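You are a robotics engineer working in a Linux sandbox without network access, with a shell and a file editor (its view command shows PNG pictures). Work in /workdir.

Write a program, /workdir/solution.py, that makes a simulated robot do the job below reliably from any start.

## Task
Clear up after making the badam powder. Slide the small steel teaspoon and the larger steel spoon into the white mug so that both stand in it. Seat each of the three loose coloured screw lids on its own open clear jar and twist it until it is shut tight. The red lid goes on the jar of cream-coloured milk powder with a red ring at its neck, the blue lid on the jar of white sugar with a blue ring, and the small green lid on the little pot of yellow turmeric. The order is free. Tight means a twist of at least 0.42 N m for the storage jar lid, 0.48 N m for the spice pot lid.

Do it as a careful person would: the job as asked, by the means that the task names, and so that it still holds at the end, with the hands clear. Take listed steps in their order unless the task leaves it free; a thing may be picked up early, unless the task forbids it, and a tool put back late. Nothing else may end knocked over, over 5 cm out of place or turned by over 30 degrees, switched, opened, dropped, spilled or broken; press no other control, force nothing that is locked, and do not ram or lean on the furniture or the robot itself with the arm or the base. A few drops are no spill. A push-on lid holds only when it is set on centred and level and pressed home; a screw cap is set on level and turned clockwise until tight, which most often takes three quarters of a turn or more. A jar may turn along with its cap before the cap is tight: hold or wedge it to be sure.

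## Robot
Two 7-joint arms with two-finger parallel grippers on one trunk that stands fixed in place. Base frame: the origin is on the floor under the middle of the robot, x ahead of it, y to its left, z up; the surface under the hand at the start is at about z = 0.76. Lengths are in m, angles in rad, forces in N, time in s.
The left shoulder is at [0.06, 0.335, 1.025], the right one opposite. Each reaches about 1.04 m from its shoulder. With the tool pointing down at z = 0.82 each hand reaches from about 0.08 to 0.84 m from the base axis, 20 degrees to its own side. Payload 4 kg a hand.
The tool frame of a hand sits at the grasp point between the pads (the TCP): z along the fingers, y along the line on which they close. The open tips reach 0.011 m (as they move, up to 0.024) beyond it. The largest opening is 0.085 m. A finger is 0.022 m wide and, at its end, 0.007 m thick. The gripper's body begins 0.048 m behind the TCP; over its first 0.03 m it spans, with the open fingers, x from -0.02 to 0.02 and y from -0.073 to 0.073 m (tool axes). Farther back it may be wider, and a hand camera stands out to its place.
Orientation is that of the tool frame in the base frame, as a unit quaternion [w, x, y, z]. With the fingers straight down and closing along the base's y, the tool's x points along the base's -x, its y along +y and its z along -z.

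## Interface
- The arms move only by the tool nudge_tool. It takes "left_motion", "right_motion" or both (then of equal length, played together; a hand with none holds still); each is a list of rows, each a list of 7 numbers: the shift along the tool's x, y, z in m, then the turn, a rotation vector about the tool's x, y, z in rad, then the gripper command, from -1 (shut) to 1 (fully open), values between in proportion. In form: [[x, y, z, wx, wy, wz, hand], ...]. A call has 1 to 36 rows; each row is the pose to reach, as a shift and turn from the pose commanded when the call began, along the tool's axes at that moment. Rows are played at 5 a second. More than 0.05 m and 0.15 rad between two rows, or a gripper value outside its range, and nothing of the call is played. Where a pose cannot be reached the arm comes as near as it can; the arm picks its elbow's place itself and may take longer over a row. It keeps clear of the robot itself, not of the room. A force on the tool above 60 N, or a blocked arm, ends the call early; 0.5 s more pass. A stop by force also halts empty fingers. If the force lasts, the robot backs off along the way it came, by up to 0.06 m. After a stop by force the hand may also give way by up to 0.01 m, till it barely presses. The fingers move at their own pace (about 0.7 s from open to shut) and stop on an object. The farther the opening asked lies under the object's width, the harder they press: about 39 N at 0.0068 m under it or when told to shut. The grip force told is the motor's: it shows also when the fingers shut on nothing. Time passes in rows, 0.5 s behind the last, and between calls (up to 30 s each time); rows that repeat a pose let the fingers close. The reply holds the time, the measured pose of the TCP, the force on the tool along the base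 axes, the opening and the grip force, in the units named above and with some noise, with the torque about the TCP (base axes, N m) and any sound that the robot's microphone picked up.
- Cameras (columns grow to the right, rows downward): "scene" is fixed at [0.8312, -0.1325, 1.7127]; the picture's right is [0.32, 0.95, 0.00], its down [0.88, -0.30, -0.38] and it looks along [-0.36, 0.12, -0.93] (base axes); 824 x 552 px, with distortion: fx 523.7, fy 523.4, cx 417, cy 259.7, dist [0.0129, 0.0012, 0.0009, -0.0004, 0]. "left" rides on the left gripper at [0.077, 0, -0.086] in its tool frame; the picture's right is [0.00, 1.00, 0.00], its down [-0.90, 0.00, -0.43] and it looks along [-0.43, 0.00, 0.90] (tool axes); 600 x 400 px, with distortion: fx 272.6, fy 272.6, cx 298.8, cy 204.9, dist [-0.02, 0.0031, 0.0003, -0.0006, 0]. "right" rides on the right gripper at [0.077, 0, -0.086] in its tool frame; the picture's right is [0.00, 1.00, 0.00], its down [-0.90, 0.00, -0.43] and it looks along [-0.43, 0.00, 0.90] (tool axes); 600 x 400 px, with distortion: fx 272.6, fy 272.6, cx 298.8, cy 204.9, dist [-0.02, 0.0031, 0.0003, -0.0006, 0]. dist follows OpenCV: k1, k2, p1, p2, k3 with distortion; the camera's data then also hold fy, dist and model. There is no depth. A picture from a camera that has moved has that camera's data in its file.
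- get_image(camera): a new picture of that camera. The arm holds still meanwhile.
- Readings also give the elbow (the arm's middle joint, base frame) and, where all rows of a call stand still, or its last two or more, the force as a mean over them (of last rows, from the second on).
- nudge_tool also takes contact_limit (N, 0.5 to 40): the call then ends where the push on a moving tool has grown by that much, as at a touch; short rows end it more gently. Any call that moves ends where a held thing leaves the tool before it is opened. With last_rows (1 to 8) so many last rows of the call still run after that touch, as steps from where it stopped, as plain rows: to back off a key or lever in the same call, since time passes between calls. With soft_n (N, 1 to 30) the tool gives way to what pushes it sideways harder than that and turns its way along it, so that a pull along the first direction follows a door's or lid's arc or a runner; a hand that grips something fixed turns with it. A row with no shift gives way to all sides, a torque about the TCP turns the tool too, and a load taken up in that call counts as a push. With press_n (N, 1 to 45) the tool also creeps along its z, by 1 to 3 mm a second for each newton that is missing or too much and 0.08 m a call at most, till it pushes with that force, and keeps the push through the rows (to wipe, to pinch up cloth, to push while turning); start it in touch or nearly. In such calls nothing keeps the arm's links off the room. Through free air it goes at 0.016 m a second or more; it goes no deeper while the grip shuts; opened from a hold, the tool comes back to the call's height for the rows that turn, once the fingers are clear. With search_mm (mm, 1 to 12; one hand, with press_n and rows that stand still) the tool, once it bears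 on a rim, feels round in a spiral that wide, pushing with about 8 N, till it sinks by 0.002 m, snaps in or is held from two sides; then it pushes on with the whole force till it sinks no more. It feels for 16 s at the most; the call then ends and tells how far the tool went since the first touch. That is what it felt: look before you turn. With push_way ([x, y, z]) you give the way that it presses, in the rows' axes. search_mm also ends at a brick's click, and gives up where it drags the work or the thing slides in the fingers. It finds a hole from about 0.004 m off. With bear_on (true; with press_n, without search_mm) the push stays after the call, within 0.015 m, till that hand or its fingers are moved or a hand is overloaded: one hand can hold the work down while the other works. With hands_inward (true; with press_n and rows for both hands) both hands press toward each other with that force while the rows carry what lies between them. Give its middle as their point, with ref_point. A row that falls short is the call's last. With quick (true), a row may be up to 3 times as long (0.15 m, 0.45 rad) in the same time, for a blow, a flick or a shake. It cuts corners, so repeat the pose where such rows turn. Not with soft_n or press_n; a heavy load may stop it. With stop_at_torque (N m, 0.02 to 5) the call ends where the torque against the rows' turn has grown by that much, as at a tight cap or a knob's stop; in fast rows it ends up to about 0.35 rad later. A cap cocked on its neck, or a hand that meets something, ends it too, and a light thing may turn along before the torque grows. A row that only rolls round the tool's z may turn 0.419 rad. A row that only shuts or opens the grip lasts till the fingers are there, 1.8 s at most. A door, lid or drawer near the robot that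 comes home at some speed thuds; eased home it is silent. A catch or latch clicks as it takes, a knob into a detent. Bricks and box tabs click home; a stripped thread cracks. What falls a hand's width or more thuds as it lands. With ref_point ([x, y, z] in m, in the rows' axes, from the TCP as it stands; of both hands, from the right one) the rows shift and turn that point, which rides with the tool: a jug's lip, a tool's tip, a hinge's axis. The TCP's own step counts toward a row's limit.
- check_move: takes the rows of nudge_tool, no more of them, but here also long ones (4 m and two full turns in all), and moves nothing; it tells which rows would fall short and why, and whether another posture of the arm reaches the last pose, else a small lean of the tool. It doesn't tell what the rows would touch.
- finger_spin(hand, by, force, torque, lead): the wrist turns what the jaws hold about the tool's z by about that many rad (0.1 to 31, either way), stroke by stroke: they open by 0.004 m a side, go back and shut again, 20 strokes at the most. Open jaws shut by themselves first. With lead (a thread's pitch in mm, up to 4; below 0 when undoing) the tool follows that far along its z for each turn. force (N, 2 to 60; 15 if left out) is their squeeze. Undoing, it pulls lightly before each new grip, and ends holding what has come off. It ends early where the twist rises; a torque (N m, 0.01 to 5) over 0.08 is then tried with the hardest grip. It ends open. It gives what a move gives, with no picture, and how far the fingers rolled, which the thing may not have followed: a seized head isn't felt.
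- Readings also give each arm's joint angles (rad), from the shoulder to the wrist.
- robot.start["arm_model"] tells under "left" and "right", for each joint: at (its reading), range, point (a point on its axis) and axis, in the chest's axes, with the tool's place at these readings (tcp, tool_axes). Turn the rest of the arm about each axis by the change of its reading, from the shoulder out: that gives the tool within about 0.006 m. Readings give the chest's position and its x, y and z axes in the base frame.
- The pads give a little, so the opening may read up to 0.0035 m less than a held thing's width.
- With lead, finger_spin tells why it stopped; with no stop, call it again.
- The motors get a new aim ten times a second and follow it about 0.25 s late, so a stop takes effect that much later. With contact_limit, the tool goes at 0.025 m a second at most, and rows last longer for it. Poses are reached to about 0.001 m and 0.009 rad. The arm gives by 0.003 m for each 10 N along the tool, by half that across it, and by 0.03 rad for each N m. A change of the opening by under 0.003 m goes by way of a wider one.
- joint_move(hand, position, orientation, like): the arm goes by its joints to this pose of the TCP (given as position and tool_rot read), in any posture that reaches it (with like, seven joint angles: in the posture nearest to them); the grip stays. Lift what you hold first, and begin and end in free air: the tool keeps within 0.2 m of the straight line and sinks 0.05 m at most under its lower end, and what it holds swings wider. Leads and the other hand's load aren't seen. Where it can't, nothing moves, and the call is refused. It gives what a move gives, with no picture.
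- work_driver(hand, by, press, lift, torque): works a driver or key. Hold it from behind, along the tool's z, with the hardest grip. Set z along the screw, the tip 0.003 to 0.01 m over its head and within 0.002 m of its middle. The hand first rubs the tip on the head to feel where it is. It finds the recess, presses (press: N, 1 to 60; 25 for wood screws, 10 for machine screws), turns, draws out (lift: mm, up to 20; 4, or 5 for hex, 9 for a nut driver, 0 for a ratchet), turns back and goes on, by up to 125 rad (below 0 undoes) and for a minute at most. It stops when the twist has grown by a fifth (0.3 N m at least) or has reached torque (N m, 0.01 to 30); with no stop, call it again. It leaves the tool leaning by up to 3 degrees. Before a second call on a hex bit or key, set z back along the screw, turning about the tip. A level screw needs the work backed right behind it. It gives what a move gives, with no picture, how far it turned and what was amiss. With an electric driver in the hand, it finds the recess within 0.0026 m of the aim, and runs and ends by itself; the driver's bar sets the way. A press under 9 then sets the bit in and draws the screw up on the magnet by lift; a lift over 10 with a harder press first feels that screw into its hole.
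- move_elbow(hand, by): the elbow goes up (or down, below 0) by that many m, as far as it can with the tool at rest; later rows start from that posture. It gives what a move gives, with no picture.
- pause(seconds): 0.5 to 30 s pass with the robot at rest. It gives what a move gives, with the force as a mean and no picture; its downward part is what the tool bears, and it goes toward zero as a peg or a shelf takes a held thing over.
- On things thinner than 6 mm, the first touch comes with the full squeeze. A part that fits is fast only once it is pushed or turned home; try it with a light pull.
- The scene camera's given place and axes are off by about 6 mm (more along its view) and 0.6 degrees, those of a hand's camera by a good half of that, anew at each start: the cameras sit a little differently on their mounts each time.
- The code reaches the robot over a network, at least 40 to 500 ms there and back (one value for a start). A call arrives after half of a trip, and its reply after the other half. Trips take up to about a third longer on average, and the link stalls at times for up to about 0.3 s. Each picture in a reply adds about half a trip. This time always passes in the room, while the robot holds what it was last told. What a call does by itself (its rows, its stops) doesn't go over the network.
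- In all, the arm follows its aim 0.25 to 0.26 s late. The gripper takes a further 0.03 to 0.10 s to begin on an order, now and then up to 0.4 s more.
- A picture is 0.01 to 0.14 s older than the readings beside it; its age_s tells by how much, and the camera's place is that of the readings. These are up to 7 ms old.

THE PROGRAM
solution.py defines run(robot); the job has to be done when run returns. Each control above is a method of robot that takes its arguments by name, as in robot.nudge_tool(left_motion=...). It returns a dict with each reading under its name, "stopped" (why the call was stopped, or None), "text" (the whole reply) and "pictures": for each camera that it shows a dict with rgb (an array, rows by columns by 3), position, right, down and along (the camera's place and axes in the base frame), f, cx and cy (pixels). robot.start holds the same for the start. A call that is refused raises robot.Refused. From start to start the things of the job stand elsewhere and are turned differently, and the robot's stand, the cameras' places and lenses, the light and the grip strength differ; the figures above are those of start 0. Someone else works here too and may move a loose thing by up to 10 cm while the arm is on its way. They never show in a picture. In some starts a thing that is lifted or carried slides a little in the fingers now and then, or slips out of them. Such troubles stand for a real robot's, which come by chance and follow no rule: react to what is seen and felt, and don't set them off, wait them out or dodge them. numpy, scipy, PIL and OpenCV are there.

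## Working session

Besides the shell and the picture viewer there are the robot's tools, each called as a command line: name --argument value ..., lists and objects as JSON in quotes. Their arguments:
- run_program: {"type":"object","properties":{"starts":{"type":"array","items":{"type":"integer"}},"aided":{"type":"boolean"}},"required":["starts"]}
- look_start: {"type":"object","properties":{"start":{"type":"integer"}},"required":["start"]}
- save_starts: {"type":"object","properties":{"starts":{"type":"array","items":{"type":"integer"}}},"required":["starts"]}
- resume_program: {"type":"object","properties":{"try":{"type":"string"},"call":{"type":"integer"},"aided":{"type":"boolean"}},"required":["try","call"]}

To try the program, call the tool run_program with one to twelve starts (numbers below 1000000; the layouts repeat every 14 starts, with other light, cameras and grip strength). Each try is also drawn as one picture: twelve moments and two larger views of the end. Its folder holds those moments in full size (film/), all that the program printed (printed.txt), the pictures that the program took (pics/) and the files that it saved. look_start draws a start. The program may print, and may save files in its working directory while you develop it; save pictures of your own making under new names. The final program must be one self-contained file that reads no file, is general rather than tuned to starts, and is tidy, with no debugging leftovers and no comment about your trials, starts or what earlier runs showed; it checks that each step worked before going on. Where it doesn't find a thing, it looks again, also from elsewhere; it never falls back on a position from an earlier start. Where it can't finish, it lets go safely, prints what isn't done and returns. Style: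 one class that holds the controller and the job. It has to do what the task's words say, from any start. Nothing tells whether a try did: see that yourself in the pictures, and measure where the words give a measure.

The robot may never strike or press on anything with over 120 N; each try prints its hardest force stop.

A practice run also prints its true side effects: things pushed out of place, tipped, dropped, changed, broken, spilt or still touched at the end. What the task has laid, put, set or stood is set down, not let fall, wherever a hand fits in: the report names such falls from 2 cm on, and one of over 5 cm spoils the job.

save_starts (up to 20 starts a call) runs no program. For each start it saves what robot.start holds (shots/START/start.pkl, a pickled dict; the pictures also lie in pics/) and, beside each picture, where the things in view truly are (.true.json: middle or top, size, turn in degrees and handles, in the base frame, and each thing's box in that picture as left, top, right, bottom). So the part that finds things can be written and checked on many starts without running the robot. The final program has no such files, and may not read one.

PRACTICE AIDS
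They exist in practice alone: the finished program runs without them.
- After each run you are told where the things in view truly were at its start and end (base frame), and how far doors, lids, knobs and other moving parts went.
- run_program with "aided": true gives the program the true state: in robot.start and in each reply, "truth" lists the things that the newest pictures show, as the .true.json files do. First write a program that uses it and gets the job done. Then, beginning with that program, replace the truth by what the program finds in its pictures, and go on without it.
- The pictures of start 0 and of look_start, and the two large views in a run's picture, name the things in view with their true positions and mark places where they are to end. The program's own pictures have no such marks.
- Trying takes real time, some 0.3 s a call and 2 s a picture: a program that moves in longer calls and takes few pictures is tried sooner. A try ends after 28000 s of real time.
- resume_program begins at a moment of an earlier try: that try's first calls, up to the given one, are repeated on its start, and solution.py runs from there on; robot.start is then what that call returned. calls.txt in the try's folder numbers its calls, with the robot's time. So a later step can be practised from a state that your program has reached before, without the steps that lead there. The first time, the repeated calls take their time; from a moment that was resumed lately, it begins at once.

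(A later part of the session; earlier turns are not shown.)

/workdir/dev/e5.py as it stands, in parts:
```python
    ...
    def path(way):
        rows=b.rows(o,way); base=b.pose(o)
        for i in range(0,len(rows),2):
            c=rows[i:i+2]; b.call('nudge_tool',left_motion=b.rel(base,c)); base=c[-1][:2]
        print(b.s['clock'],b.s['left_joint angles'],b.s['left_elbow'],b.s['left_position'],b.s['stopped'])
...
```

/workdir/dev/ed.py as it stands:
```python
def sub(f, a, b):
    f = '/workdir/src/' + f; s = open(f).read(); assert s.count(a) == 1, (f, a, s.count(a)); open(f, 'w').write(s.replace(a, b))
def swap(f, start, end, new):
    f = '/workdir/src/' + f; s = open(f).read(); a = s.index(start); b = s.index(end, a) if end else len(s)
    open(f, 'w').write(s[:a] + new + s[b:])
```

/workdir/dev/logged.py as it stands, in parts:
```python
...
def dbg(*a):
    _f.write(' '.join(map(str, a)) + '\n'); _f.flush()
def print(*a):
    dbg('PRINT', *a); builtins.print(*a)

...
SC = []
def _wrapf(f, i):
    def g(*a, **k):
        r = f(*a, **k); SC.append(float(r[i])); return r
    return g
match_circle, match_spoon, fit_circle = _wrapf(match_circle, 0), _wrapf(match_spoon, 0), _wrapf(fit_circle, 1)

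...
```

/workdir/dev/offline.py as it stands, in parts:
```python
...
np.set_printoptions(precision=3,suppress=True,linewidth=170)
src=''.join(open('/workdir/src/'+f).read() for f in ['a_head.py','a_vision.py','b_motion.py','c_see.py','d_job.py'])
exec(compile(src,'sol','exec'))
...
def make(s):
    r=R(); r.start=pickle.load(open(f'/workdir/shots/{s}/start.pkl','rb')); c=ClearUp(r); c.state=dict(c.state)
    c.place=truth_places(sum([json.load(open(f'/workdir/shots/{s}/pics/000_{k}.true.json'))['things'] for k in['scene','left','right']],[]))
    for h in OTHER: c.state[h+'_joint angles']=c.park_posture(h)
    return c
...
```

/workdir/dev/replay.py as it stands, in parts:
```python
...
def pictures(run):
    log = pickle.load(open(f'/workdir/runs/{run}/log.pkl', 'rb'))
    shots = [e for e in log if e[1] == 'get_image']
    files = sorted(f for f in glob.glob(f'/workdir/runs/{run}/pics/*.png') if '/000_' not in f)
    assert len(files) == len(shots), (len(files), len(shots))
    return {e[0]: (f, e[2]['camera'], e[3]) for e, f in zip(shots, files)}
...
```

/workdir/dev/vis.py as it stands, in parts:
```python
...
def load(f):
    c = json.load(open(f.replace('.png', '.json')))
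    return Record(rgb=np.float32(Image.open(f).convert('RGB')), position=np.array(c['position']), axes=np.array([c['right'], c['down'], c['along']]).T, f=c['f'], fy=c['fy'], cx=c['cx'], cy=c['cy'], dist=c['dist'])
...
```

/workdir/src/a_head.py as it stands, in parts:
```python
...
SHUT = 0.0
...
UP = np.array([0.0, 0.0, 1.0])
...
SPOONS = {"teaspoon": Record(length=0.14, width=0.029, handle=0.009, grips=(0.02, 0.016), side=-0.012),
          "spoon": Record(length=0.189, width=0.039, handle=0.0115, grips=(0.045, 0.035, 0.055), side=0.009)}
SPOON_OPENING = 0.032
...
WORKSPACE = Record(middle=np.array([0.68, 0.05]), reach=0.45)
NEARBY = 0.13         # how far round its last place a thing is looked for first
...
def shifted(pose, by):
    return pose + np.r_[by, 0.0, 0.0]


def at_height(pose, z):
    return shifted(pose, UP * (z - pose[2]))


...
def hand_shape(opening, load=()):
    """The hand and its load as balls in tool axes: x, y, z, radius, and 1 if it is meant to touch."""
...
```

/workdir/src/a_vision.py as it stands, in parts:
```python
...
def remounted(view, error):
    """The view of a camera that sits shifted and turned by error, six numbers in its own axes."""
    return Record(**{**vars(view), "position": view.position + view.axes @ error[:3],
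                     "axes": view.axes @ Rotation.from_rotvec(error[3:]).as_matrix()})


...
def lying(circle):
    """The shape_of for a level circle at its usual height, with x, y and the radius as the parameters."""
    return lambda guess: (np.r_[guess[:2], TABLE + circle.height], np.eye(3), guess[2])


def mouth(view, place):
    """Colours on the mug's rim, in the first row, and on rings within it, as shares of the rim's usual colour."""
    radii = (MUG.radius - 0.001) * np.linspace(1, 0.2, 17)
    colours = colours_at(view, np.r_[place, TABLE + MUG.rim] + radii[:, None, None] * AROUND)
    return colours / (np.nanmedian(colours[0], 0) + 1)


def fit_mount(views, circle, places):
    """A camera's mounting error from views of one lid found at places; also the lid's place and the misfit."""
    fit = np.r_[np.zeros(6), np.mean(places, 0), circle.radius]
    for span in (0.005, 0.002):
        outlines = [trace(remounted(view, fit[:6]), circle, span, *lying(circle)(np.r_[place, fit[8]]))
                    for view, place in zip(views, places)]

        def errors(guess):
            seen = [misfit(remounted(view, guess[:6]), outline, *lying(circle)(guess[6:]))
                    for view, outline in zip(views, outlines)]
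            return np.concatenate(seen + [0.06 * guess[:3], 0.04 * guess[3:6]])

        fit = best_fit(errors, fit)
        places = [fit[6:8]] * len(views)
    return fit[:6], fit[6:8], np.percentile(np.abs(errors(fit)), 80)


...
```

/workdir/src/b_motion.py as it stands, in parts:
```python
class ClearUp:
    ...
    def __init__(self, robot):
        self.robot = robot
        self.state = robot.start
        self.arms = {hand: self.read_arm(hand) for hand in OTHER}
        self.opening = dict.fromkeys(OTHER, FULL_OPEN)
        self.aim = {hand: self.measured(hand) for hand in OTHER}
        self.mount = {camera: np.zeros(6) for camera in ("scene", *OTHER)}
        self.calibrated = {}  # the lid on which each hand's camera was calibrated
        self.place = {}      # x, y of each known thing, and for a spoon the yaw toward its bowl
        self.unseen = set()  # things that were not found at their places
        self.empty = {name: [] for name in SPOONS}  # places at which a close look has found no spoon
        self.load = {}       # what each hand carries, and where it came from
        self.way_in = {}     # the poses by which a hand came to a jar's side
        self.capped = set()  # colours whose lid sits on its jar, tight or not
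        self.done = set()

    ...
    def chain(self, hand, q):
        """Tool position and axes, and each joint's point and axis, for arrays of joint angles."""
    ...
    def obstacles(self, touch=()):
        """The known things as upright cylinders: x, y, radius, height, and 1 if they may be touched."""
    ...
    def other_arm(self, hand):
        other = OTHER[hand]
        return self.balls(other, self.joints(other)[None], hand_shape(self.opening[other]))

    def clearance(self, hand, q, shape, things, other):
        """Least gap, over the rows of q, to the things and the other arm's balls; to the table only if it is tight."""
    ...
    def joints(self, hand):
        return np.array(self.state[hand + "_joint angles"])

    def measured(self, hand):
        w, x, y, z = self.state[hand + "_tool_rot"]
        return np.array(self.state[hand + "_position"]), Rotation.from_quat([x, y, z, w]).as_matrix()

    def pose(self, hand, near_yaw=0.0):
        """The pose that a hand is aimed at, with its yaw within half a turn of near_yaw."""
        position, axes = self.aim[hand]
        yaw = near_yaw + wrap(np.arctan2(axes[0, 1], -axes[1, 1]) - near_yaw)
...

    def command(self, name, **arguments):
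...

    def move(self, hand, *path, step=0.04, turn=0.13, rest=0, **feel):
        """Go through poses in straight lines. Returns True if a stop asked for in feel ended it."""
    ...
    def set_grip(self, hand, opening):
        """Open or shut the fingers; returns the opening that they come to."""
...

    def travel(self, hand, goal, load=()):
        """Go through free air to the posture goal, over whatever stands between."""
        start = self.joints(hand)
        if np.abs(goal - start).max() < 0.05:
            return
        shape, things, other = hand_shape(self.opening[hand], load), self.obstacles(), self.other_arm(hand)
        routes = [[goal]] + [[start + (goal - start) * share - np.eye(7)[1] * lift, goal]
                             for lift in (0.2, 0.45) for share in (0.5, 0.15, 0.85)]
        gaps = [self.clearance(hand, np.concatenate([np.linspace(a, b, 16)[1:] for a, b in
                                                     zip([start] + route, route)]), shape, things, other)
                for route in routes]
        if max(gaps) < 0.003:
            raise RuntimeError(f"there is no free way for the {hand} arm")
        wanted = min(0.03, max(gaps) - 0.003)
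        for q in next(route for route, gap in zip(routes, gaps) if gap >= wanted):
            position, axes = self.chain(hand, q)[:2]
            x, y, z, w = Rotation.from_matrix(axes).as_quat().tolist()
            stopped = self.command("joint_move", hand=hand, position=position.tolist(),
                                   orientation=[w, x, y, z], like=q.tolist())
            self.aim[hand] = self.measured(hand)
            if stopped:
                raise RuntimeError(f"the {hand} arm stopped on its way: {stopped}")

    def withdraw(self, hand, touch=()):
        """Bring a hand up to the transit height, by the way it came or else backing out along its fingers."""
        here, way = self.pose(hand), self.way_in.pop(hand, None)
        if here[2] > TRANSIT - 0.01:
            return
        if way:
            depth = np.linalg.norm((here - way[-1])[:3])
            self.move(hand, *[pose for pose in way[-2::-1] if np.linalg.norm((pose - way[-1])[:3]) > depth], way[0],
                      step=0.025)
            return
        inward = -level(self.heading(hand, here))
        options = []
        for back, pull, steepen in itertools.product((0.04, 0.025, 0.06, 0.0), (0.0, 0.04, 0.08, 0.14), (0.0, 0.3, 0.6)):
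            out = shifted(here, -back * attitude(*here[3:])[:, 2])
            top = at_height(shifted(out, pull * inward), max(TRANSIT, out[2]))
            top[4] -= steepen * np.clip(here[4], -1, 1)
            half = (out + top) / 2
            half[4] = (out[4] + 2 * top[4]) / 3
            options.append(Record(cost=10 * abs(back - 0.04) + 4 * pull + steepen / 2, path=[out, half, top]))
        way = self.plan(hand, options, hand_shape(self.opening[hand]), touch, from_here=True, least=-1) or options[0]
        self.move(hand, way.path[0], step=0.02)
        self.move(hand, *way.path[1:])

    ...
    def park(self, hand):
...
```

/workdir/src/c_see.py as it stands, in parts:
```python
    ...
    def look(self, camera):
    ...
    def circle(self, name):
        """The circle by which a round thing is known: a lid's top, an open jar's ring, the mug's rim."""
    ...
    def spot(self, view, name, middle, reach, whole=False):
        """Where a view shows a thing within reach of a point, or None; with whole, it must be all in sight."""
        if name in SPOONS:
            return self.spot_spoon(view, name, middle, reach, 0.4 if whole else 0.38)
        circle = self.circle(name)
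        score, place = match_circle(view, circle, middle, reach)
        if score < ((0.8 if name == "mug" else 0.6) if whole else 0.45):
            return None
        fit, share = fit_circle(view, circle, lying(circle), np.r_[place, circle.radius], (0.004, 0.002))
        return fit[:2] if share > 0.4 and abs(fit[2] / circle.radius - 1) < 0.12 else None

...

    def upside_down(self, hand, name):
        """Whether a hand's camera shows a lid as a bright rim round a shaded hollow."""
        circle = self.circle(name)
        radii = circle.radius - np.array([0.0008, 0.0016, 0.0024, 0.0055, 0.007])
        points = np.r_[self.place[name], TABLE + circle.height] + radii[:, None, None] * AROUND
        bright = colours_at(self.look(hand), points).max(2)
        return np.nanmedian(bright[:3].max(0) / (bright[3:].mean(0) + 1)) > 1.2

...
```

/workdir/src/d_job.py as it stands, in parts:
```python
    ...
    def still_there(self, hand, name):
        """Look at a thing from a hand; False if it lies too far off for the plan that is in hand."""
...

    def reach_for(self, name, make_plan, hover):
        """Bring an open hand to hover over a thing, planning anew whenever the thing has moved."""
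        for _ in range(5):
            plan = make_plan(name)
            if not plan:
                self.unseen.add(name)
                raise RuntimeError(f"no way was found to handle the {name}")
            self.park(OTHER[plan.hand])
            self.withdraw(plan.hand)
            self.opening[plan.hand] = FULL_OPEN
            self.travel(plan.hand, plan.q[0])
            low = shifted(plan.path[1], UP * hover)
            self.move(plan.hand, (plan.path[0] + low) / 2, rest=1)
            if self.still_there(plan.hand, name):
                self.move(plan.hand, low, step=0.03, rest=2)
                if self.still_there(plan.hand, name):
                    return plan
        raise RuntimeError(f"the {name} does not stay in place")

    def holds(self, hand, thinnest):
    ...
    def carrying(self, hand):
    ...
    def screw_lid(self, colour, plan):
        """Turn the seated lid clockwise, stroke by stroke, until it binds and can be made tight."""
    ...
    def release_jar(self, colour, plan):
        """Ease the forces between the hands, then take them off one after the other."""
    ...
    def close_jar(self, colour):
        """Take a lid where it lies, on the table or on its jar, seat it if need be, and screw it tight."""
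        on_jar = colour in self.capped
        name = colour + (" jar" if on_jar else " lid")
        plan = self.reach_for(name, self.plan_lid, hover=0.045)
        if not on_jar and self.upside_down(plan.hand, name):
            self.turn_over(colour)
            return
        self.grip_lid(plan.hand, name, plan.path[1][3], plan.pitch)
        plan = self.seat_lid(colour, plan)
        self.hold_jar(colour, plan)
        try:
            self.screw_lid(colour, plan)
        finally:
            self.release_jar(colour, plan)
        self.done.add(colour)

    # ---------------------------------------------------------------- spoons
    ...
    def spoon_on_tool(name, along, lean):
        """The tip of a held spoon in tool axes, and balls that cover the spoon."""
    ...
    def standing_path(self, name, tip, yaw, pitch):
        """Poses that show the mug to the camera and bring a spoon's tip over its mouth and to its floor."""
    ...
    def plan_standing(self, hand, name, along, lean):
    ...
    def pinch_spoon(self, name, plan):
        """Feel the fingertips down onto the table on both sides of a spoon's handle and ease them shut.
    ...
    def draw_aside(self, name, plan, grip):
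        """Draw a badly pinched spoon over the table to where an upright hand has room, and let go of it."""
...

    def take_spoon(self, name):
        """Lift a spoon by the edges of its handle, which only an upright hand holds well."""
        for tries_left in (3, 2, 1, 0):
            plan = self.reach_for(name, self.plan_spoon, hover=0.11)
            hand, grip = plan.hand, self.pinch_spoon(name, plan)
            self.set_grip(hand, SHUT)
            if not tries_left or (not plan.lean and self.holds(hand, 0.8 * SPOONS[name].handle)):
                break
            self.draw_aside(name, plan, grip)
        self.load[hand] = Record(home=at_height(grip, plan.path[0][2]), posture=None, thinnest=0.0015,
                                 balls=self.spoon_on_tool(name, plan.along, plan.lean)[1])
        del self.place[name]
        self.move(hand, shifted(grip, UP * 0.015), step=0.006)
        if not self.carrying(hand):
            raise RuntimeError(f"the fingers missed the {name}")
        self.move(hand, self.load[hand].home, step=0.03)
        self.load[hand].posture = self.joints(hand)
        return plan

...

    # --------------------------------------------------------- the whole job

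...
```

```bash
cd /workdir/dev && cat > /tmp/e.py <<'E'
exec(open('/workdir/dev/ed.py').read())
sub('a_vision.py','''def fit_mount(''','''def white_and_hollow(colours):
    """Whether a mouth has an evenly bright rim round a shade of the same hue, unlike a steel bowl or a filled jar."""
    dull, bright = np.nanpercentile(colours[0].min(1), (30, 80))
    shade, hue = colours[3:].mean(2), np.ptp(colours[3:], axis=2)
    return dull > 0.83 * bright and np.nanmedian(shade) < 0.82 and np.nanmedian(hue / (shade + 0.02)) < 0.085


def fit_mount(''')
swap('c_see.py','''        score, place = match_circle(view, circle, middle, reach)''','''    def upside_down''','''        for score, place in match_circle(view, circle, middle, reach):
            if score < (0.6 if whole else 0.45):
                break
            if whole and any(np.linalg.norm(place - other) < 0.03 for other in self.empty.get(name, ())):
                continue
            fit, share = fit_circle(view, circle, lying(circle), np.r_[place, circle.radius], (0.004, 0.002))
            if share > 0.4 and abs(fit[2] / circle.radius - 1) < 0.12:
                if name != "mug" or white_and_hollow(mouth(view, fit[:2])):
                    return fit[:2]
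        return None

    def find(self, hand, name):
        """Measure a thing's place with a hand's camera."""
        place = self.spot(self.look(hand), name, self.place[name], NEARBY)
        if place is None:
            self.unseen.add(name)
            self.empty.get(name, []).append(self.place[name])
            raise RuntimeError(f"the {name} is not to be seen where it was")
        self.unseen.discard(name)
        self.empty.get(name, []).clear()
        self.place[name] = place

    def mug_shade(self):
        """How bright the scene camera shows each bit of the mug's mouth; NaN if it does not show the mug."""
        view = self.look("scene")
        place = self.spot(view, "mug", self.place["mug"], NEARBY, whole=True)
        return np.nan if place is None else mouth(view, place).mean(2)

''')
sub('b_motion.py','''        self.empty = {name: [] for name in SPOONS}  # places at which a close look has found no spoon''',
'''        self.empty = {name: [] for name in (*SPOONS, "mug")}  # places at which a close look has not found them''')
swap('b_motion.py','    def travel(','    def withdraw(','''    def free_routes(self, hand, goal, load):
        """The ways to a posture, straight or by a raised one, that keep well clear of everything."""
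        start = self.joints(hand)
        shape, things, other = hand_shape(self.opening[hand], load), self.obstacles(), self.other_arm(hand)
        routes = [[goal]] + [[start + (goal - start) * share - np.eye(7)[1] * lift, goal]
                             for lift in (0.2, 0.45) for share in (0.5, 0.15, 0.85)]
        gaps = [self.clearance(hand, np.concatenate([np.linspace(a, b, 16)[1:] for a, b in
                                                     zip([start] + route, route)]), shape, things, other)
                for route in routes]
        return [route for route, gap in zip(routes, gaps) if gap >= np.clip(max(gaps) - 0.003, 0.003, 0.03)]

    def swing(self, hand, q):
        """Go by the joints to a posture; False if the robot finds no way there."""
        position, axes = self.chain(hand, q)[:2]
        x, y, z, w = Rotation.from_matrix(axes).as_quat().tolist()
        try:
            stopped = self.command("joint_move", hand=hand, position=position.tolist(),
                                   orientation=[w, x, y, z], like=q.tolist())
        except RuntimeError:
            return False
        self.aim[hand] = self.measured(hand)
        if stopped:
            raise RuntimeError(f"the {hand} arm stopped on its way: {stopped}")
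        return True

    def travel(self, hand, goal, load=()):
        """Go through free air to the posture goal, over whatever stands between."""
        for refused in range(7):
            if np.abs(goal - self.joints(hand)).max() < 0.05:
                return
            routes = self.free_routes(hand, goal, load)
            if routes and all(self.swing(hand, q) for q in routes[refused % len(routes)]):
                return
        raise RuntimeError(f"there is no free way for the {hand} arm")

''')
sub('b_motion.py','''        for back, pull, steepen in itertools.product((0.04, 0.025, 0.06, 0.0), (0.0, 0.04, 0.08, 0.14), (0.0, 0.3, 0.6)):''',
'''        for back, pull, steepen in itertools.product((0.04, 0.025, 0.06, 0), (0, 0.04, 0.08, 0.14), (0, 0.3, 0.6)):''')
sub('d_job.py','''            self.screw_lid(colour, plan)
        finally:
            self.release_jar(colour, plan)
        self.done.add(colour)
''','''            self.screw_lid(colour, plan)
            self.done.add(colour)
        finally:
            self.release_jar(colour, plan)
''')
swap('d_job.py','    def take_spoon(','    # --------------------------------------------------------- the whole job','''    def check_spoon(self, hand, name):
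        """The fingers close farther when the handle rolls onto its edge or slips out."""
        if not (self.carrying(hand) and self.holds(hand, self.load[hand].width - 0.003)):
            raise RuntimeError(f"the {name} has turned in the fingers or left them")

    def take_spoon(self, name):
        """Lift a spoon by the edges of its handle, which only an upright hand holds well."""
        for tries_left in (3, 2, 1, 0):
            plan = self.reach_for(name, self.plan_spoon, hover=0.11)
            hand, grip = plan.hand, self.pinch_spoon(name, plan)
            width = self.set_grip(hand, SHUT)
            if not tries_left or (not plan.lean and self.holds(hand, 0.8 * SPOONS[name].handle)):
                break
            self.draw_aside(name, plan, grip)
        self.load[hand] = Record(home=at_height(grip, plan.path[0][2]), posture=None, thinnest=0.0015, width=width,
                                 balls=self.spoon_on_tool(name, plan.along, plan.lean)[1])
        del self.place[name]
        self.move(hand, shifted(grip, UP * 0.015), step=0.006)
        self.check_spoon(hand, name)
        self.move(hand, self.load[hand].home, step=0.03)
        self.check_spoon(hand, name)
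        self.load[hand].posture = self.joints(hand)
        return plan

    def slide_in(self, name, plan):
        """Carry the held spoon to the mug and lower it until its tip is felt to stand on the floor."""
        hand = plan.hand
        for _ in range(4):
            standing = self.plan_standing(hand, name, plan.along, plan.lean)
            if not standing:
                raise RuntimeError("this hand cannot reach into the mug")
            self.travel(hand, standing.q[0], self.load[hand].balls)
            self.check_spoon(hand, name)
            if not self.still_there(hand, "mug"):
                continue
            view, above, rim, floor = self.standing_path(name, standing.tip, *standing.path[-1][3:])
            self.move(hand, above, shifted(rim, UP * 0.01), step=0.03, rest=1)
            self.move(hand, rim, floor, shifted(floor, -UP * 0.012), contact_limit=2)
            if self.measured(hand)[0][2] < floor[2] + 0.025:
                return
            self.move(hand, rim, above, view, step=0.02)
        raise RuntimeError(f"the {name} does not go into the mug")

    def stand_spoon(self, name):
        """Put a spoon into the mug, and see that it darkens a part of the mug's mouth afterward."""
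        before = self.mug_shade()
        plan = self.take_spoon(name)
        self.slide_in(name, plan)
        del self.load[plan.hand]
        self.done.add(name)
        self.set_grip(plan.hand, SPOON_OPENING)
        self.move(plan.hand, self.pose(plan.hand), rest=2)
        self.withdraw(plan.hand, ["mug"])
        self.park(plan.hand)
        if np.mean(self.mug_shade() >= 0.85 * before) > 0.985:
            self.done.remove(name)
            raise RuntimeError(f"the {name} is not to be seen in the mug")

''')
sub('../dev/logged.py',"match_circle, match_spoon, fit_circle = _wrapf(match_circle, 0), _wrapf(match_spoon, 0), _wrapf(fit_circle, 1)",
"""_mc = match_circle
def match_circle(*a):
    r = _mc(*a); SC.append(float(r[0][0])); return r
match_spoon, fit_circle = _wrapf(match_spoon, 0), _wrapf(fit_circle, 1)""")
sub('../dev/logged.py',"    def reach_for(","""    def mug_shade(self):
        s = super().mug_shade(); dbg('     shade same', np.mean(s >= 0.85 * getattr(self, 'last_shade', np.nan))); self.last_shade = s; return s
    def reach_for(""")
E
python3 /tmp/e.py && ./build.sh dev/logged.py && awk 'length>120' ../src/*.py
cat > mugtest.py <<'E'
exec(open('/workdir/dev/offline.py').read().split("if __name__")[0]); exec(open('/workdir/dev/replay.py').read().split('\n',2)[2])
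exec('def load'+open('/workdir/dev/vis.py').read().split('def load')[1].split('def circle')[0]); from PIL import Image
c=make(0); c.place={}
for run in sorted(glob.glob('/workdir/runs/025*')):
    run=run.split('/')[-1]; P=pictures(run); sc=[n for n in P if P[n][1]=='scene']
    for n in (sc[0],sc[-1]):
        f,cam,e=P[n]; v=remounted(load(f),e['mount']); t=time.time(); p=c.spot(v,'mug',WORKSPACE.middle,WORKSPACE.reach,whole=True)
        print(run,n,None if p is None else (p-e['true']['mug']['centre'][:2])*1000,round(time.time()-t,2))
E
python3 mugtest.py
```

```text
built 1506
025_start103 3 [ 7.913 -8.447] 0.37
025_start103 266 [-0.927  0.995] 0.33
025_start104 3 [ 4.716 12.544] 0.3
025_start104 277 [-0.223  0.458] 0.31
025_start108 3 [ 0.221 -8.367] 0.32
025_start108 315 [-0.353 -0.708] 0.32
025_start110 3 [-4.943  6.712] 0.35
025_start110 284 [1.083 1.077] 0.32
025_start112 3 [3.743 7.044] 0.44
025_start112 323 [-1.627  1.499] 0.39
025_start113 3 [-6.509 -5.608] 0.36
025_start113 337 [0.655 0.031] 0.35
025_start114 3 [-4.928  1.258] 0.33
025_start114 261 [-0.154 -0.258] 0.34
025_start115 3 [-4.522  0.083] 0.35
025_start115 259 [ 0.103 -0.578] 0.33
025_start116 3 [-7.916  4.883] 0.25
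025_start116 257 [-0.228 -0.831] 0.27
025_start117 3 [ -2.564 -18.155] 0.25
025_start117 335 [0.796 1.16 ] 0.26
025_start118 3 [-14.021  -3.774] 0.28
025_start118 274 [-2.116  0.936] 0.23
025_start119 3 [15.048 -2.088] 0.28
025_start119 260 [-0.937  0.322] 0.29
```

run_program --starts '[115,118,113,114,120,121,122,123,124,125,126,127]' --aided true

```text
start 115: the program ran to its end; ended at 582 s after 261 calls; force stops 0; side effects: none; picture: runs/026_start115/film.png
truly, at the start (base frame, m): teaspoon middle [0.378, 0.178, 0.767], turned -135.0 degrees; mug top [0.862, 0.039, 0.767], turned 120.0 degrees; spoon middle [0.356, 0.368, 0.769], turned -87.0 degrees; storage jar middle [0.62, 0.0, 0.821], turned -90.0 degrees; storage jar middle [0.63, 0.2, 0.821], turned -90.0 degrees; spice pot middle [0.586, -0.149, 0.804], turned -52.0 degrees; spice pot lid middle [0.5, -0.27, 0.767], turned -90.0 degrees; storage jar lid middle [0.48, 0.3, 0.767], turned -90.0 degrees; storage jar lid middle [0.45, -0.12, 0.767], turned -90.0 degrees; big grinder jar lid middle [0.671, -0.346, 0.78], turned -70.0 degrees; dial middle [0.67, -0.525, 0.808], turned to 0.0 degrees (shut 0.0, open 355.0); kitchen timer middle [0.67, -0.525, 0.777], turned -100.0 degrees; mixer speed dial middle [0.812, -0.456, 0.832], turned to 0.0 degrees (shut 0.0, open 120.0)
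truly, at the end (base frame, m): teaspoon middle [0.876, 0.022, 0.831], turned 167.0 degrees; mug top [0.862, 0.039, 0.767], turned 120.0 degrees; spoon middle [0.892, 0.037, 0.844], turned 158.0 degrees; storage jar middle [0.616, 0.007, 0.821], turned -98.0 degrees; storage jar middle [0.63, 0.2, 0.821], turned -88.0 degrees; spice pot middle [0.59, -0.143, 0.804], turned -54.0 degrees; storage jar lid middle [0.63, 0.2, 0.879], turned 13.0 degrees; dial middle [0.67, -0.525, 0.808], turned to 0.0 degrees (shut 0.0, open 355.0)
truly, parts that move: dial turns from 0 (shut) to 355 (open) degrees: 0 at the start, 0 to 0 on the way, 0 at the end; mixer speed dial turns from 0 (shut) to 120 (open) degrees: 0 at the start, 0 to 0 on the way, 0 at the end; kitchen scale tare button slides from 0 (shut) to 2 (open) mm: -0 at the start, -0 to -0 on the way, -0 at the end; mixer pulse button slides from 0 (shut) to 4 (open) mm: -0 at the start, -0 to -0 on the way, -0 at the end; mixer motor coupler turns from 0 (shut) to 360 (open) degrees: -0 at the start, -0 to -0 on the way, -0 at the end

start 118: the program ran to its end; ended at 500 s after 260 calls; force stops 0; side effects: none; picture: runs/026_start118/film.png
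truly, at the start (base frame, m): teaspoon middle [0.414, 0.022, 0.767], turned 117.0 degrees; mug top [0.927, 0.244, 0.767], turned -78.0 degrees; spoon middle [0.383, 0.276, 0.769], turned 81.0 degrees; storage jar middle [0.62, 0.0, 0.821], turned -90.0 degrees; storage jar middle [0.63, 0.2, 0.821], turned -90.0 degrees; spice pot middle [0.558, -0.171, 0.804], turned 162.0 degrees; storage jar lid middle [0.48, 0.3, 0.767], turned -90.0 degrees; storage jar lid middle [0.45, -0.12, 0.767], turned -90.0 degrees; spice pot lid middle [0.5, -0.27, 0.767], turned -90.0 degrees
truly, at the end (base frame, m): teaspoon middle [0.945, 0.232, 0.83], turned -167.0 degrees; mug top [0.927, 0.244, 0.767], turned -78.0 degrees; spoon middle [0.955, 0.245, 0.843], turned 170.0 degrees; storage jar middle [0.618, 0.008, 0.821], turned -88.0 degrees; storage jar middle [0.628, 0.204, 0.821], turned -87.0 degrees; spice pot middle [0.556, -0.166, 0.804], turned 159.0 degrees; spice pot lid middle [0.556, -0.166, 0.844], turned 8.0 degrees; storage jar lid middle [0.628, 0.204, 0.879], turned 13.0 degrees; dial middle [0.67, -0.525, 0.808], turned to 0.0 degrees (shut 0.0, open 355.0)
truly, parts that move: dial turns from 0 (shut) to 355 (open) degrees: 0 at the start, 0 to 0 on the way, 0 at the end; kitchen scale tare button slides from 0 (shut) to 2 (open) mm: -0 at the start, -0 to -0 on the way, -0 at the end; mixer speed dial turns from 0 (shut) to 120 (open) degrees: 0 at the start, 0 to 0 on the way, 0 at the end; mixer pulse button slides from 0 (shut) to 4 (open) mm: -0 at the start, -0 to -0 on the way, -0 at the end; mixer motor coupler turns from 0 (shut) to 360 (open) degrees: -0 at the start, -0 to -0 on the way, -0 at the end

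start 113: the program ran to its end; ended at 662 s after 318 calls; force stops 0; side effects: none; picture: runs/026_start113/film.png
truly, at the start (base frame, m): teaspoon middle [0.476, -0.055, 0.767], turned 87.0 degrees; mug top [0.859, 0.166, 0.767], turned 19.0 degrees; spoon middle [0.481, 0.276, 0.769], turned 79.0 degrees; storage jar middle [0.72, 0.05, 0.821], turned -90.0 degrees; storage jar middle [0.73, 0.25, 0.821], turned -90.0 degrees; spice pot middle [0.689, -0.115, 0.804], turned 107.0 degrees; storage jar lid middle [0.55, -0.07, 0.767], turned -90.0 degrees; spice pot lid middle [0.6, -0.22, 0.767], turned -90.0 degrees; storage jar lid middle [0.58, 0.35, 0.767], turned -90.0 degrees; big grinder jar lid middle [0.771, -0.296, 0.78], turned -70.0 degrees
truly, at the end (base frame, m): teaspoon middle [0.875, 0.155, 0.828], turned -158.0 degrees; mug top [0.859, 0.165, 0.767], turned 20.0 degrees; spoon middle [0.886, 0.173, 0.844], turned 179.0 degrees; storage jar middle [0.722, 0.054, 0.821], turned -87.0 degrees; storage jar middle [0.729, 0.254, 0.821], turned -85.0 degrees; spice pot middle [0.688, -0.109, 0.804], turned 96.0 degrees
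truly, parts that move: kitchen scale tare button slides from 0 (shut) to 2 (open) mm: -0 at the start, -0 to -0 on the way, -0 at the end; dial turns from 0 (shut) to 355 (open) degrees: 0 at the start, 0 to 0 on the way, 0 at the end; mixer speed dial turns from 0 (shut) to 120 (open) degrees: 0 at the start, 0 to 0 on the way, 0 at the end; mixer pulse button slides from 0 (shut) to 4 (open) mm: -0 at the start, -0 to -0 on the way, -0 at the end
Setback: the spoon has turned in the fingers or left them.

start 114: the program ran to its end; ended at 537 s after 286 calls; force stops 0; side effects: none; picture: runs/026_start114/film.png
truly, at the start (base frame, m): teaspoon middle [0.386, -0.063, 0.767], turned -22.0 degrees; mug top [0.88, -0.057, 0.767], turned 21.0 degrees; spoon middle [0.43, 0.083, 0.769], turned 143.0 degrees; storage jar middle [0.62, -0.05, 0.821], turned -90.0 degrees; storage jar middle [0.63, 0.15, 0.821], turned -90.0 degrees; spice pot middle [0.676, -0.224, 0.804], turned -12.0 degrees; spice pot lid middle [0.5, -0.32, 0.767], turned -90.0 degrees; storage jar lid middle [0.45, -0.17, 0.767], turned -90.0 degrees; storage jar lid middle [0.48, 0.25, 0.767], turned -90.0 degrees; big grinder jar lid middle [0.671, -0.396, 0.78], turned -70.0 degrees; dial middle [0.67, -0.575, 0.808], turned to 0.0 degrees (shut 0.0, open 355.0); kitchen timer middle [0.67, -0.575, 0.777], turned -100.0 degrees
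truly, at the end (base frame, m): teaspoon middle [0.891, -0.074, 0.828], turned 177.0 degrees; mug top [0.88, -0.057, 0.767], turned 21.0 degrees; spoon middle [0.908, -0.062, 0.844], turned 155.0 degrees; storage jar middle [0.618, -0.045, 0.821], turned -93.0 degrees; storage jar middle [0.628, 0.147, 0.821], turned -88.0 degrees; spice pot middle [0.68, -0.213, 0.804], turned -14.0 degrees
truly, parts that move: dial turns from 0 (shut) to 355 (open) degrees: 0 at the start, 0 to 0 on the way, 0 at the end; kitchen scale tare button slides from 0 (shut) to 2 (open) mm: -0 at the start, -0 to -0 on the way, -0 at the end; mixer speed dial turns from 0 (shut) to 120 (open) degrees: 0 at the start, 0 to 0 on the way, 0 at the end; mixer pulse button slides from 0 (shut) to 4 (open) mm: -0 at the start, -0 to -0 on the way, -0 at the end

start 120: the program ran to its end; ended at 515 s after 264 calls; force stops 0; side effects: teaspoon was dropped, not set down; picture: runs/026_start120/film.png
truly, at the start (base frame, m): teaspoon middle [0.414, 0.218, 0.767], turned -175.0 degrees; mug top [0.838, 0.169, 0.767], turned 152.0 degrees; spoon middle [0.385, 0.051, 0.769], turned -49.0 degrees; storage jar middle [0.62, 0.0, 0.821], turned -90.0 degrees; storage jar middle [0.63, 0.2, 0.821], turned -90.0 degrees; spice pot middle [0.559, -0.173, 0.804], turned 162.0 degrees; spice pot lid middle [0.5, -0.27, 0.767], turned -90.0 degrees; storage jar lid middle [0.45, -0.12, 0.767], turned -90.0 degrees; big grinder jar lid middle [0.671, -0.346, 0.78], turned -70.0 degrees; storage jar lid middle [0.48, 0.3, 0.767], turned -90.0 degrees; dial middle [0.67, -0.525, 0.808], turned to 0.0 degrees (shut 0.0, open 355.0); kitchen timer middle [0.67, -0.525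, 0.777], turned -100.0 degrees
truly, at the end (base frame, m): teaspoon middle [0.77, 0.124, 0.767], turned -53.0 degrees; mug top [0.838, 0.169, 0.767], turned 152.0 degrees; spoon middle [0.865, 0.166, 0.843], turned 165.0 degrees; storage jar middle [0.62, 0.005, 0.821], turned -89.0 degrees; storage jar middle [0.632, 0.204, 0.821], turned -86.0 degrees; spice pot middle [0.562, -0.168, 0.804], turned 160.0 degrees; spice pot lid middle [0.562, -0.168, 0.844], turned 10.0 degrees; storage jar lid middle [0.632, 0.204, 0.879], turned 13.0 degrees; dial middle [0.67, -0.525, 0.808], turned to 0.0 degrees (shut 0.0, open 355.0)
truly, parts that move: dial turns from 0 (shut) to 355 (open) degrees: 0 at the start, 0 to 0 on the way, 0 at the end; kitchen scale tare button slides from 0 (shut) to 2 (open) mm: -0 at the start, -0 to -0 on the way, -0 at the end
Setback: the left arm stopped on its way: stopped (left hand): the held thing left the tool; the commanded pose is now the measured one.
Setback: no way was found to handle the teaspoon.
Setback: no way was found to handle the teaspoon.
Setback: no way was found to handle the teaspoon.
Setback: no way was found to handle the teaspoon.
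Setback: no way was found to handle the teaspoon.
Setback: no way was found to handle the teaspoon.
Not done: the teaspoon is not in the mug.

start 121: the program ran to its end; ended at 755 s after 354 calls; force stops 0; side effects: none; picture: runs/026_start121/film.png
truly, at the start (base frame, m): teaspoon middle [0.534, -0.008, 0.767], turned -75.0 degrees; mug top [0.809, 0.028, 0.767], turned -121.0 degrees; spoon middle [0.524, 0.139, 0.769], turned -21.0 degrees; storage jar middle [0.67, -0.05, 0.821], turned -90.0 degrees; storage jar middle [0.68, 0.15, 0.821], turned -90.0 degrees; spice pot middle [0.725, -0.226, 0.804], turned -126.0 degrees; storage jar lid middle [0.5, -0.17, 0.767], turned -90.0 degrees; spice pot lid middle [0.55, -0.32, 0.767], turned -90.0 degrees; storage jar lid middle [0.53, 0.25, 0.767], turned -90.0 degrees; big grinder jar lid middle [0.721, -0.396, 0.78], turned -70.0 degrees
truly, at the end (base frame, m): teaspoon middle [0.824, 0.012, 0.83], turned 174.0 degrees; mug top [0.809, 0.028, 0.767], turned -121.0 degrees; spoon middle [0.831, 0.048, 0.845], turned -157.0 degrees; storage jar middle [0.666, -0.044, 0.821], turned -93.0 degrees; storage jar middle [0.68, 0.15, 0.821], turned -90.0 degrees; spice pot middle [0.726, -0.22, 0.804], turned -134.0 degrees; storage jar lid middle [0.532, 0.253, 0.767], turned -93.0 degrees
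truly, parts that move: kitchen scale tare button slides from 0 (shut) to 2 (open) mm: -0 at the start, -0 to -0 on the way, -0 at the end; dial turns from 0 (shut) to 355 (open) degrees: 0 at the start, 0 to 0 on the way, 0 at the end; mixer speed dial turns from 0 (shut) to 120 (open) degrees: 0 at the start, 0 to 0 on the way, 0 at the end; mixer pulse button slides from 0 (shut) to 4 (open) mm: -0 at the start, -0 to -0 on the way, -0 at the end
Setback: the blue jar is not to be seen where it was.
Setback: the blue jar is not to be seen where it was.
Setback: the blue jar is not to be seen where it was.
Setback: the blue jar is not to be seen where it was.
Setback: the blue jar is not to be seen where it was.
Setback: the blue jar is not to be seen where it was.
Setback: the blue jar is not to be seen where it was.
Not done: the blue lid is not tight.

start 122: the program ran to its end; ended at 541 s after 274 calls; force stops 0; side effects: none; picture: runs/026_start122/film.png
truly, at the start (base frame, m): teaspoon middle [0.516, 0.042, 0.767], turned -16.0 degrees; mug top [0.914, 0.176, 0.767], turned 131.0 degrees; spoon middle [0.461, 0.149, 0.769], turned 6.0 degrees; storage jar middle [0.67, 0.05, 0.821], turned -90.0 degrees; storage jar middle [0.68, 0.25, 0.821], turned -90.0 degrees; spice pot middle [0.723, -0.146, 0.804], turned 101.0 degrees; storage jar lid middle [0.5, -0.07, 0.767], turned -90.0 degrees; spice pot lid middle [0.55, -0.22, 0.767], turned -90.0 degrees; storage jar lid middle [0.53, 0.35, 0.767], turned -90.0 degrees; big grinder jar lid middle [0.721, -0.296, 0.78], turned -70.0 degrees
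truly, at the end (base frame, m): teaspoon middle [0.924, 0.168, 0.825], turned -178.0 degrees; mug top [0.914, 0.176, 0.767], turned 131.0 degrees; spoon middle [0.944, 0.182, 0.845], turned 169.0 degrees; storage jar middle [0.67, 0.052, 0.821], turned -89.0 degrees; storage jar middle [0.679, 0.252, 0.821], turned -87.0 degrees; spice pot middle [0.729, -0.137, 0.804], turned 100.0 degrees; storage jar lid middle [0.679, 0.252, 0.879], turned 12.0 degrees
truly, parts that move: kitchen scale tare button slides from 0 (shut) to 2 (open) mm: -0 at the start, -0 to -0 on the way, -0 at the end; dial turns from 0 (shut) to 355 (open) degrees: 0 at the start, 0 to 0 on the way, 0 at the end; mixer speed dial turns from 0 (shut) to 120 (open) degrees: 0 at the start, 0 to 0 on the way, 0 at the end; small grinder jar beater turns from 0 (shut) to 360 (open) degrees: -0 at the start, -0 to -0 on the way, -0 at the end

start 123: the program ran to its end; ended at 576 s after 287 calls; force stops 0; side effects: none; picture: runs/026_start123/film.png
truly, at the start (base frame, m): teaspoon middle [0.414, 0.007, 0.767], turned 23.0 degrees; mug top [0.735, 0.179, 0.767], turned -75.0 degrees; spoon middle [0.411, 0.103, 0.769], turned 176.0 degrees; storage jar middle [0.62, 0.0, 0.821], turned -90.0 degrees; storage jar middle [0.63, 0.2, 0.821], turned -90.0 degrees; spice pot middle [0.678, -0.183, 0.804], turned -56.0 degrees; storage jar lid middle [0.48, 0.3, 0.767], turned -90.0 degrees; storage jar lid middle [0.45, -0.12, 0.767], turned -90.0 degrees; spice pot lid middle [0.5, -0.27, 0.767], turned -90.0 degrees; big grinder jar lid middle [0.671, -0.346, 0.78], turned -70.0 degrees; mug middle [0.74, 0.162, 0.807], turned -75.0 degrees
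truly, at the end (base frame, m): teaspoon middle [0.747, 0.194, 0.828], turned -76.0 degrees; mug top [0.735, 0.179, 0.767], turned -75.0 degrees; spoon middle [0.754, 0.2, 0.844], turned -146.0 degrees; storage jar middle [0.617, 0.007, 0.821], turned -88.0 degrees; storage jar middle [0.629, 0.201, 0.821], turned -103.0 degrees; spice pot middle [0.682, -0.177, 0.804], turned -59.0 degrees; storage jar lid middle [0.629, 0.201, 0.879], turned -5.0 degrees
truly, parts that move: dial turns from 0 (shut) to 355 (open) degrees: 0 at the start, 0 to 0 on the way, 0 at the end; kitchen scale tare button slides from 0 (shut) to 2 (open) mm: -0 at the start, -0 to -0 on the way, -0 at the end; mixer speed dial turns from 0 (shut) to 120 (open) degrees: 0 at the start, 0 to 0 on the way, 0 at the end

start 124: the program ran to its end; ended at 632 s after 300 calls; force stops 0; side effects: none; picture: runs/026_start124/film.png
truly, at the start (base frame, m): teaspoon middle [0.552, 0.059, 0.767], turned 89.0 degrees; mug top [0.899, 0.042, 0.767], turned 16.0 degrees; spoon middle [0.529, 0.171, 0.769], turned 2.0 degrees; storage jar middle [0.72, 0.05, 0.821], turned -90.0 degrees; storage jar middle [0.73, 0.25, 0.821], turned -90.0 degrees; spice pot middle [0.784, -0.147, 0.804], turned -2.0 degrees; storage jar lid middle [0.55, -0.07, 0.767], turned -90.0 degrees; spice pot lid middle [0.6, -0.22, 0.767], turned -90.0 degrees; storage jar lid middle [0.58, 0.35, 0.767], turned -90.0 degrees
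truly, at the end (base frame, m): teaspoon middle [0.906, 0.026, 0.827], turned 168.0 degrees; mug top [0.898, 0.042, 0.767], turned 17.0 degrees; spoon middle [0.926, 0.036, 0.844], turned 149.0 degrees; storage jar middle [0.725, 0.052, 0.821], turned -89.0 degrees; storage jar middle [0.726, 0.253, 0.821], turned -86.0 degrees; spice pot middle [0.788, -0.143, 0.804], turned -3.0 degrees
truly, parts that move: kitchen scale tare button slides from 0 (shut) to 2 (open) mm: -0 at the start, -0 to -0 on the way, -0 at the end; dial turns from 0 (shut) to 355 (open) degrees: 0 at the start, 0 to 0 on the way, 0 at the end; mixer speed dial turns from 0 (shut) to 120 (open) degrees: 0 at the start, 0 to 0 on the way, 0 at the end; mixer pulse button slides from 0 (shut) to 4 (open) mm: -0 at the start, -0 to -0 on the way, -0 at the end; mixer motor coupler turns from 0 (shut) to 360 (open) degrees: -0 at the start, -0 to -0 on the way, -0 at the end

start 125: the program ran to its end; ended at 724 s after 345 calls; force stops 0; side effects: none; picture: runs/026_start125/film.png
truly, at the start (base frame, m): teaspoon middle [0.429, -0.019, 0.767], turned -59.0 degrees; mug top [0.981, 0.165, 0.767], turned 144.0 degrees; spoon middle [0.453, 0.14, 0.769], turned -168.0 degrees; storage jar middle [0.67, -0.05, 0.821], turned -90.0 degrees; storage jar middle [0.68, 0.15, 0.821], turned -90.0 degrees; spice pot middle [0.745, -0.233, 0.804], turned -127.0 degrees; storage jar lid middle [0.53, 0.25, 0.767], turned -90.0 degrees; storage jar lid middle [0.5, -0.17, 0.767], turned -90.0 degrees; spice pot lid middle [0.55, -0.32, 0.767], turned -90.0 degrees
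truly, at the end (base frame, m): teaspoon middle [0.997, 0.151, 0.83], turned 180.0 degrees; mug top [0.981, 0.165, 0.767], turned 145.0 degrees; spoon middle [1.01, 0.166, 0.844], turned 167.0 degrees; storage jar middle [0.668, -0.045, 0.821], turned -93.0 degrees; storage jar middle [0.68, 0.15, 0.821], turned -90.0 degrees; spice pot middle [0.749, -0.226, 0.804], turned -132.0 degrees; storage jar lid middle [0.533, 0.245, 0.767], turned -93.0 degrees
truly, parts that move: kitchen scale tare button slides from 0 (shut) to 2 (open) mm: -0 at the start, -0 to -0 on the way, -0 at the end; dial turns from 0 (shut) to 355 (open) degrees: 0 at the start, 0 to 0 on the way, 0 at the end; mixer speed dial turns from 0 (shut) to 120 (open) degrees: 0 at the start, 0 to 0 on the way, 0 at the end; mixer pulse button slides from 0 (shut) to 4 (open) mm: -0 at the start, -0 to -0 on the way, -0 at the end; mixer motor coupler turns from 0 (shut) to 360 (open) degrees: -0 at the start, -0 to -0 on the way, -0 at the end
Setback: the blue jar is not to be seen where it was.
Setback: the blue jar is not to be seen where it was.
Setback: the blue jar is not to be seen where it was.
Setback: the blue jar is not to be seen where it was.
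Setback: the blue jar is not to be seen where it was.
Setback: the blue jar is not to be seen where it was.
Setback: the blue jar is not to be seen where it was.
Not done: the blue lid is not tight.

start 126: the program ran to its end; ended at 1422 s after 598 calls; force stops 0; side effects: none; picture: runs/026_start126/film.png
truly, at the start (base frame, m): teaspoon middle [0.587, -0.018, 0.767], turned -85.0 degrees; mug top [0.878, 0.071, 0.767], turned 170.0 degrees; spoon middle [0.484, 0.117, 0.769], turned -168.0 degrees; storage jar middle [0.67, 0.0, 0.821], turned -90.0 degrees; storage jar middle [0.68, 0.2, 0.821], turned -90.0 degrees; spice pot middle [0.645, -0.185, 0.804], turned 155.0 degrees; spice pot lid middle [0.55, -0.27, 0.767], turned -90.0 degrees; storage jar lid middle [0.5, -0.12, 0.767], turned -90.0 degrees; storage jar lid middle [0.53, 0.3, 0.767], turned -90.0 degrees; big grinder jar lid middle [0.721, -0.346, 0.78], turned -70.0 degrees; dial middle [0.72, -0.525, 0.808], turned to 0.0 degrees (shut 0.0, open 355.0)
truly, at the end (base frame, m): teaspoon middle [0.879, 0.048, 0.828], turned 141.0 degrees; mug top [0.878, 0.071, 0.767], turned 170.0 degrees; spoon middle [0.91, 0.069, 0.847], turned 157.0 degrees; storage jar middle [0.669, 0.005, 0.821], turned -91.0 degrees; storage jar middle [0.681, 0.201, 0.821], turned -87.0 degrees; spice pot middle [0.648, -0.175, 0.804], turned 152.0 degrees
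truly, parts that move: dial turns from 0 (shut) to 355 (open) degrees: 0 at the start, 0 to 0 on the way, 0 at the end; mixer speed dial turns from 0 (shut) to 120 (open) degrees: 0 at the start, 0 to 0 on the way, 0 at the end; kitchen scale tare button slides from 0 (shut) to 2 (open) mm: -0 at the start, -0 to -0 on the way, -0 at the end; mixer pulse button slides from 0 (shut) to 4 (open) mm: -0 at the start, -0 to -0 on the way, -0 at the end; mixer motor coupler turns from 0 (shut) to 360 (open) degrees: -0 at the start, -0 to -0 on the way, -0 at the end; big grinder jar lid pin slides from 0 (shut) to 3 (open) mm: -0 at the start, -0 to -0 on the way, -0 at the end
Setback: the teaspoon has turned in the fingers or left them.
Setback: the left hand stopped short: stopped in row 1 (left hand): the held thing left the tool; the commanded pose is now the measured one.
Setback: the teaspoon has turned in the fingers or left them.
Setback: the left hand stopped short: stopped in row 8 (left hand): the held thing left the tool; the commanded pose is now the measured one.
Setback: the right hand stopped short: stopped in row 8 (right hand): the held thing left the tool; the commanded pose is now the measured one.
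Setback: the spoon has turned in the fingers or left them.
Setback: the teaspoon has turned in the fingers or left them.
Setback: the mug is not to be seen where it was.
Setback: the left hand stopped short: stopped in row 2 (left hand): the held thing left the tool; the commanded pose is now the measured one.
Setback: the mug is not to be seen where it was.
Setback: the teaspoon is not to be seen where it was.
Setback: the teaspoon is not to be seen where it was.
Not done: the teaspoon is not in the mug.

start 127: the program ran to its end; ended at 557 s after 279 calls; force stops 0; side effects: none; picture: runs/026_start127/film.png
truly, at the start (base frame, m): teaspoon middle [0.476, -0.055, 0.767], turned 88.0 degrees; mug top [0.859, 0.166, 0.767], turned 19.0 degrees; spoon middle [0.481, 0.276, 0.769], turned 79.0 degrees; storage jar middle [0.72, 0.05, 0.821], turned -90.0 degrees; storage jar middle [0.73, 0.25, 0.821], turned -90.0 degrees; spice pot middle [0.689, -0.115, 0.804], turned 107.0 degrees; storage jar lid middle [0.58, 0.35, 0.767], turned -90.0 degrees; storage jar lid middle [0.55, -0.07, 0.767], turned -90.0 degrees; spice pot lid middle [0.6, -0.22, 0.767], turned -90.0 degrees
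truly, at the end (base frame, m): teaspoon middle [0.875, 0.152, 0.829], turned -164.0 degrees; mug top [0.859, 0.166, 0.767], turned 19.0 degrees; spoon middle [0.886, 0.174, 0.844], turned -180.0 degrees; storage jar middle [0.718, 0.051, 0.821], turned -91.0 degrees; storage jar middle [0.728, 0.253, 0.821], turned -87.0 degrees; spice pot middle [0.692, -0.11, 0.804], turned 98.0 degrees
truly, parts that move: kitchen scale tare button slides from 0 (shut) to 2 (open) mm: -0 at the start, -0 to -0 on the way, -0 at the end; dial turns from 0 (shut) to 355 (open) degrees: 0 at the start, 0 to 0 on the way, 0 at the end; mixer pulse button slides from 0 (shut) to 4 (open) mm: -0 at the start, -0 to -0 on the way, -0 at the end
```

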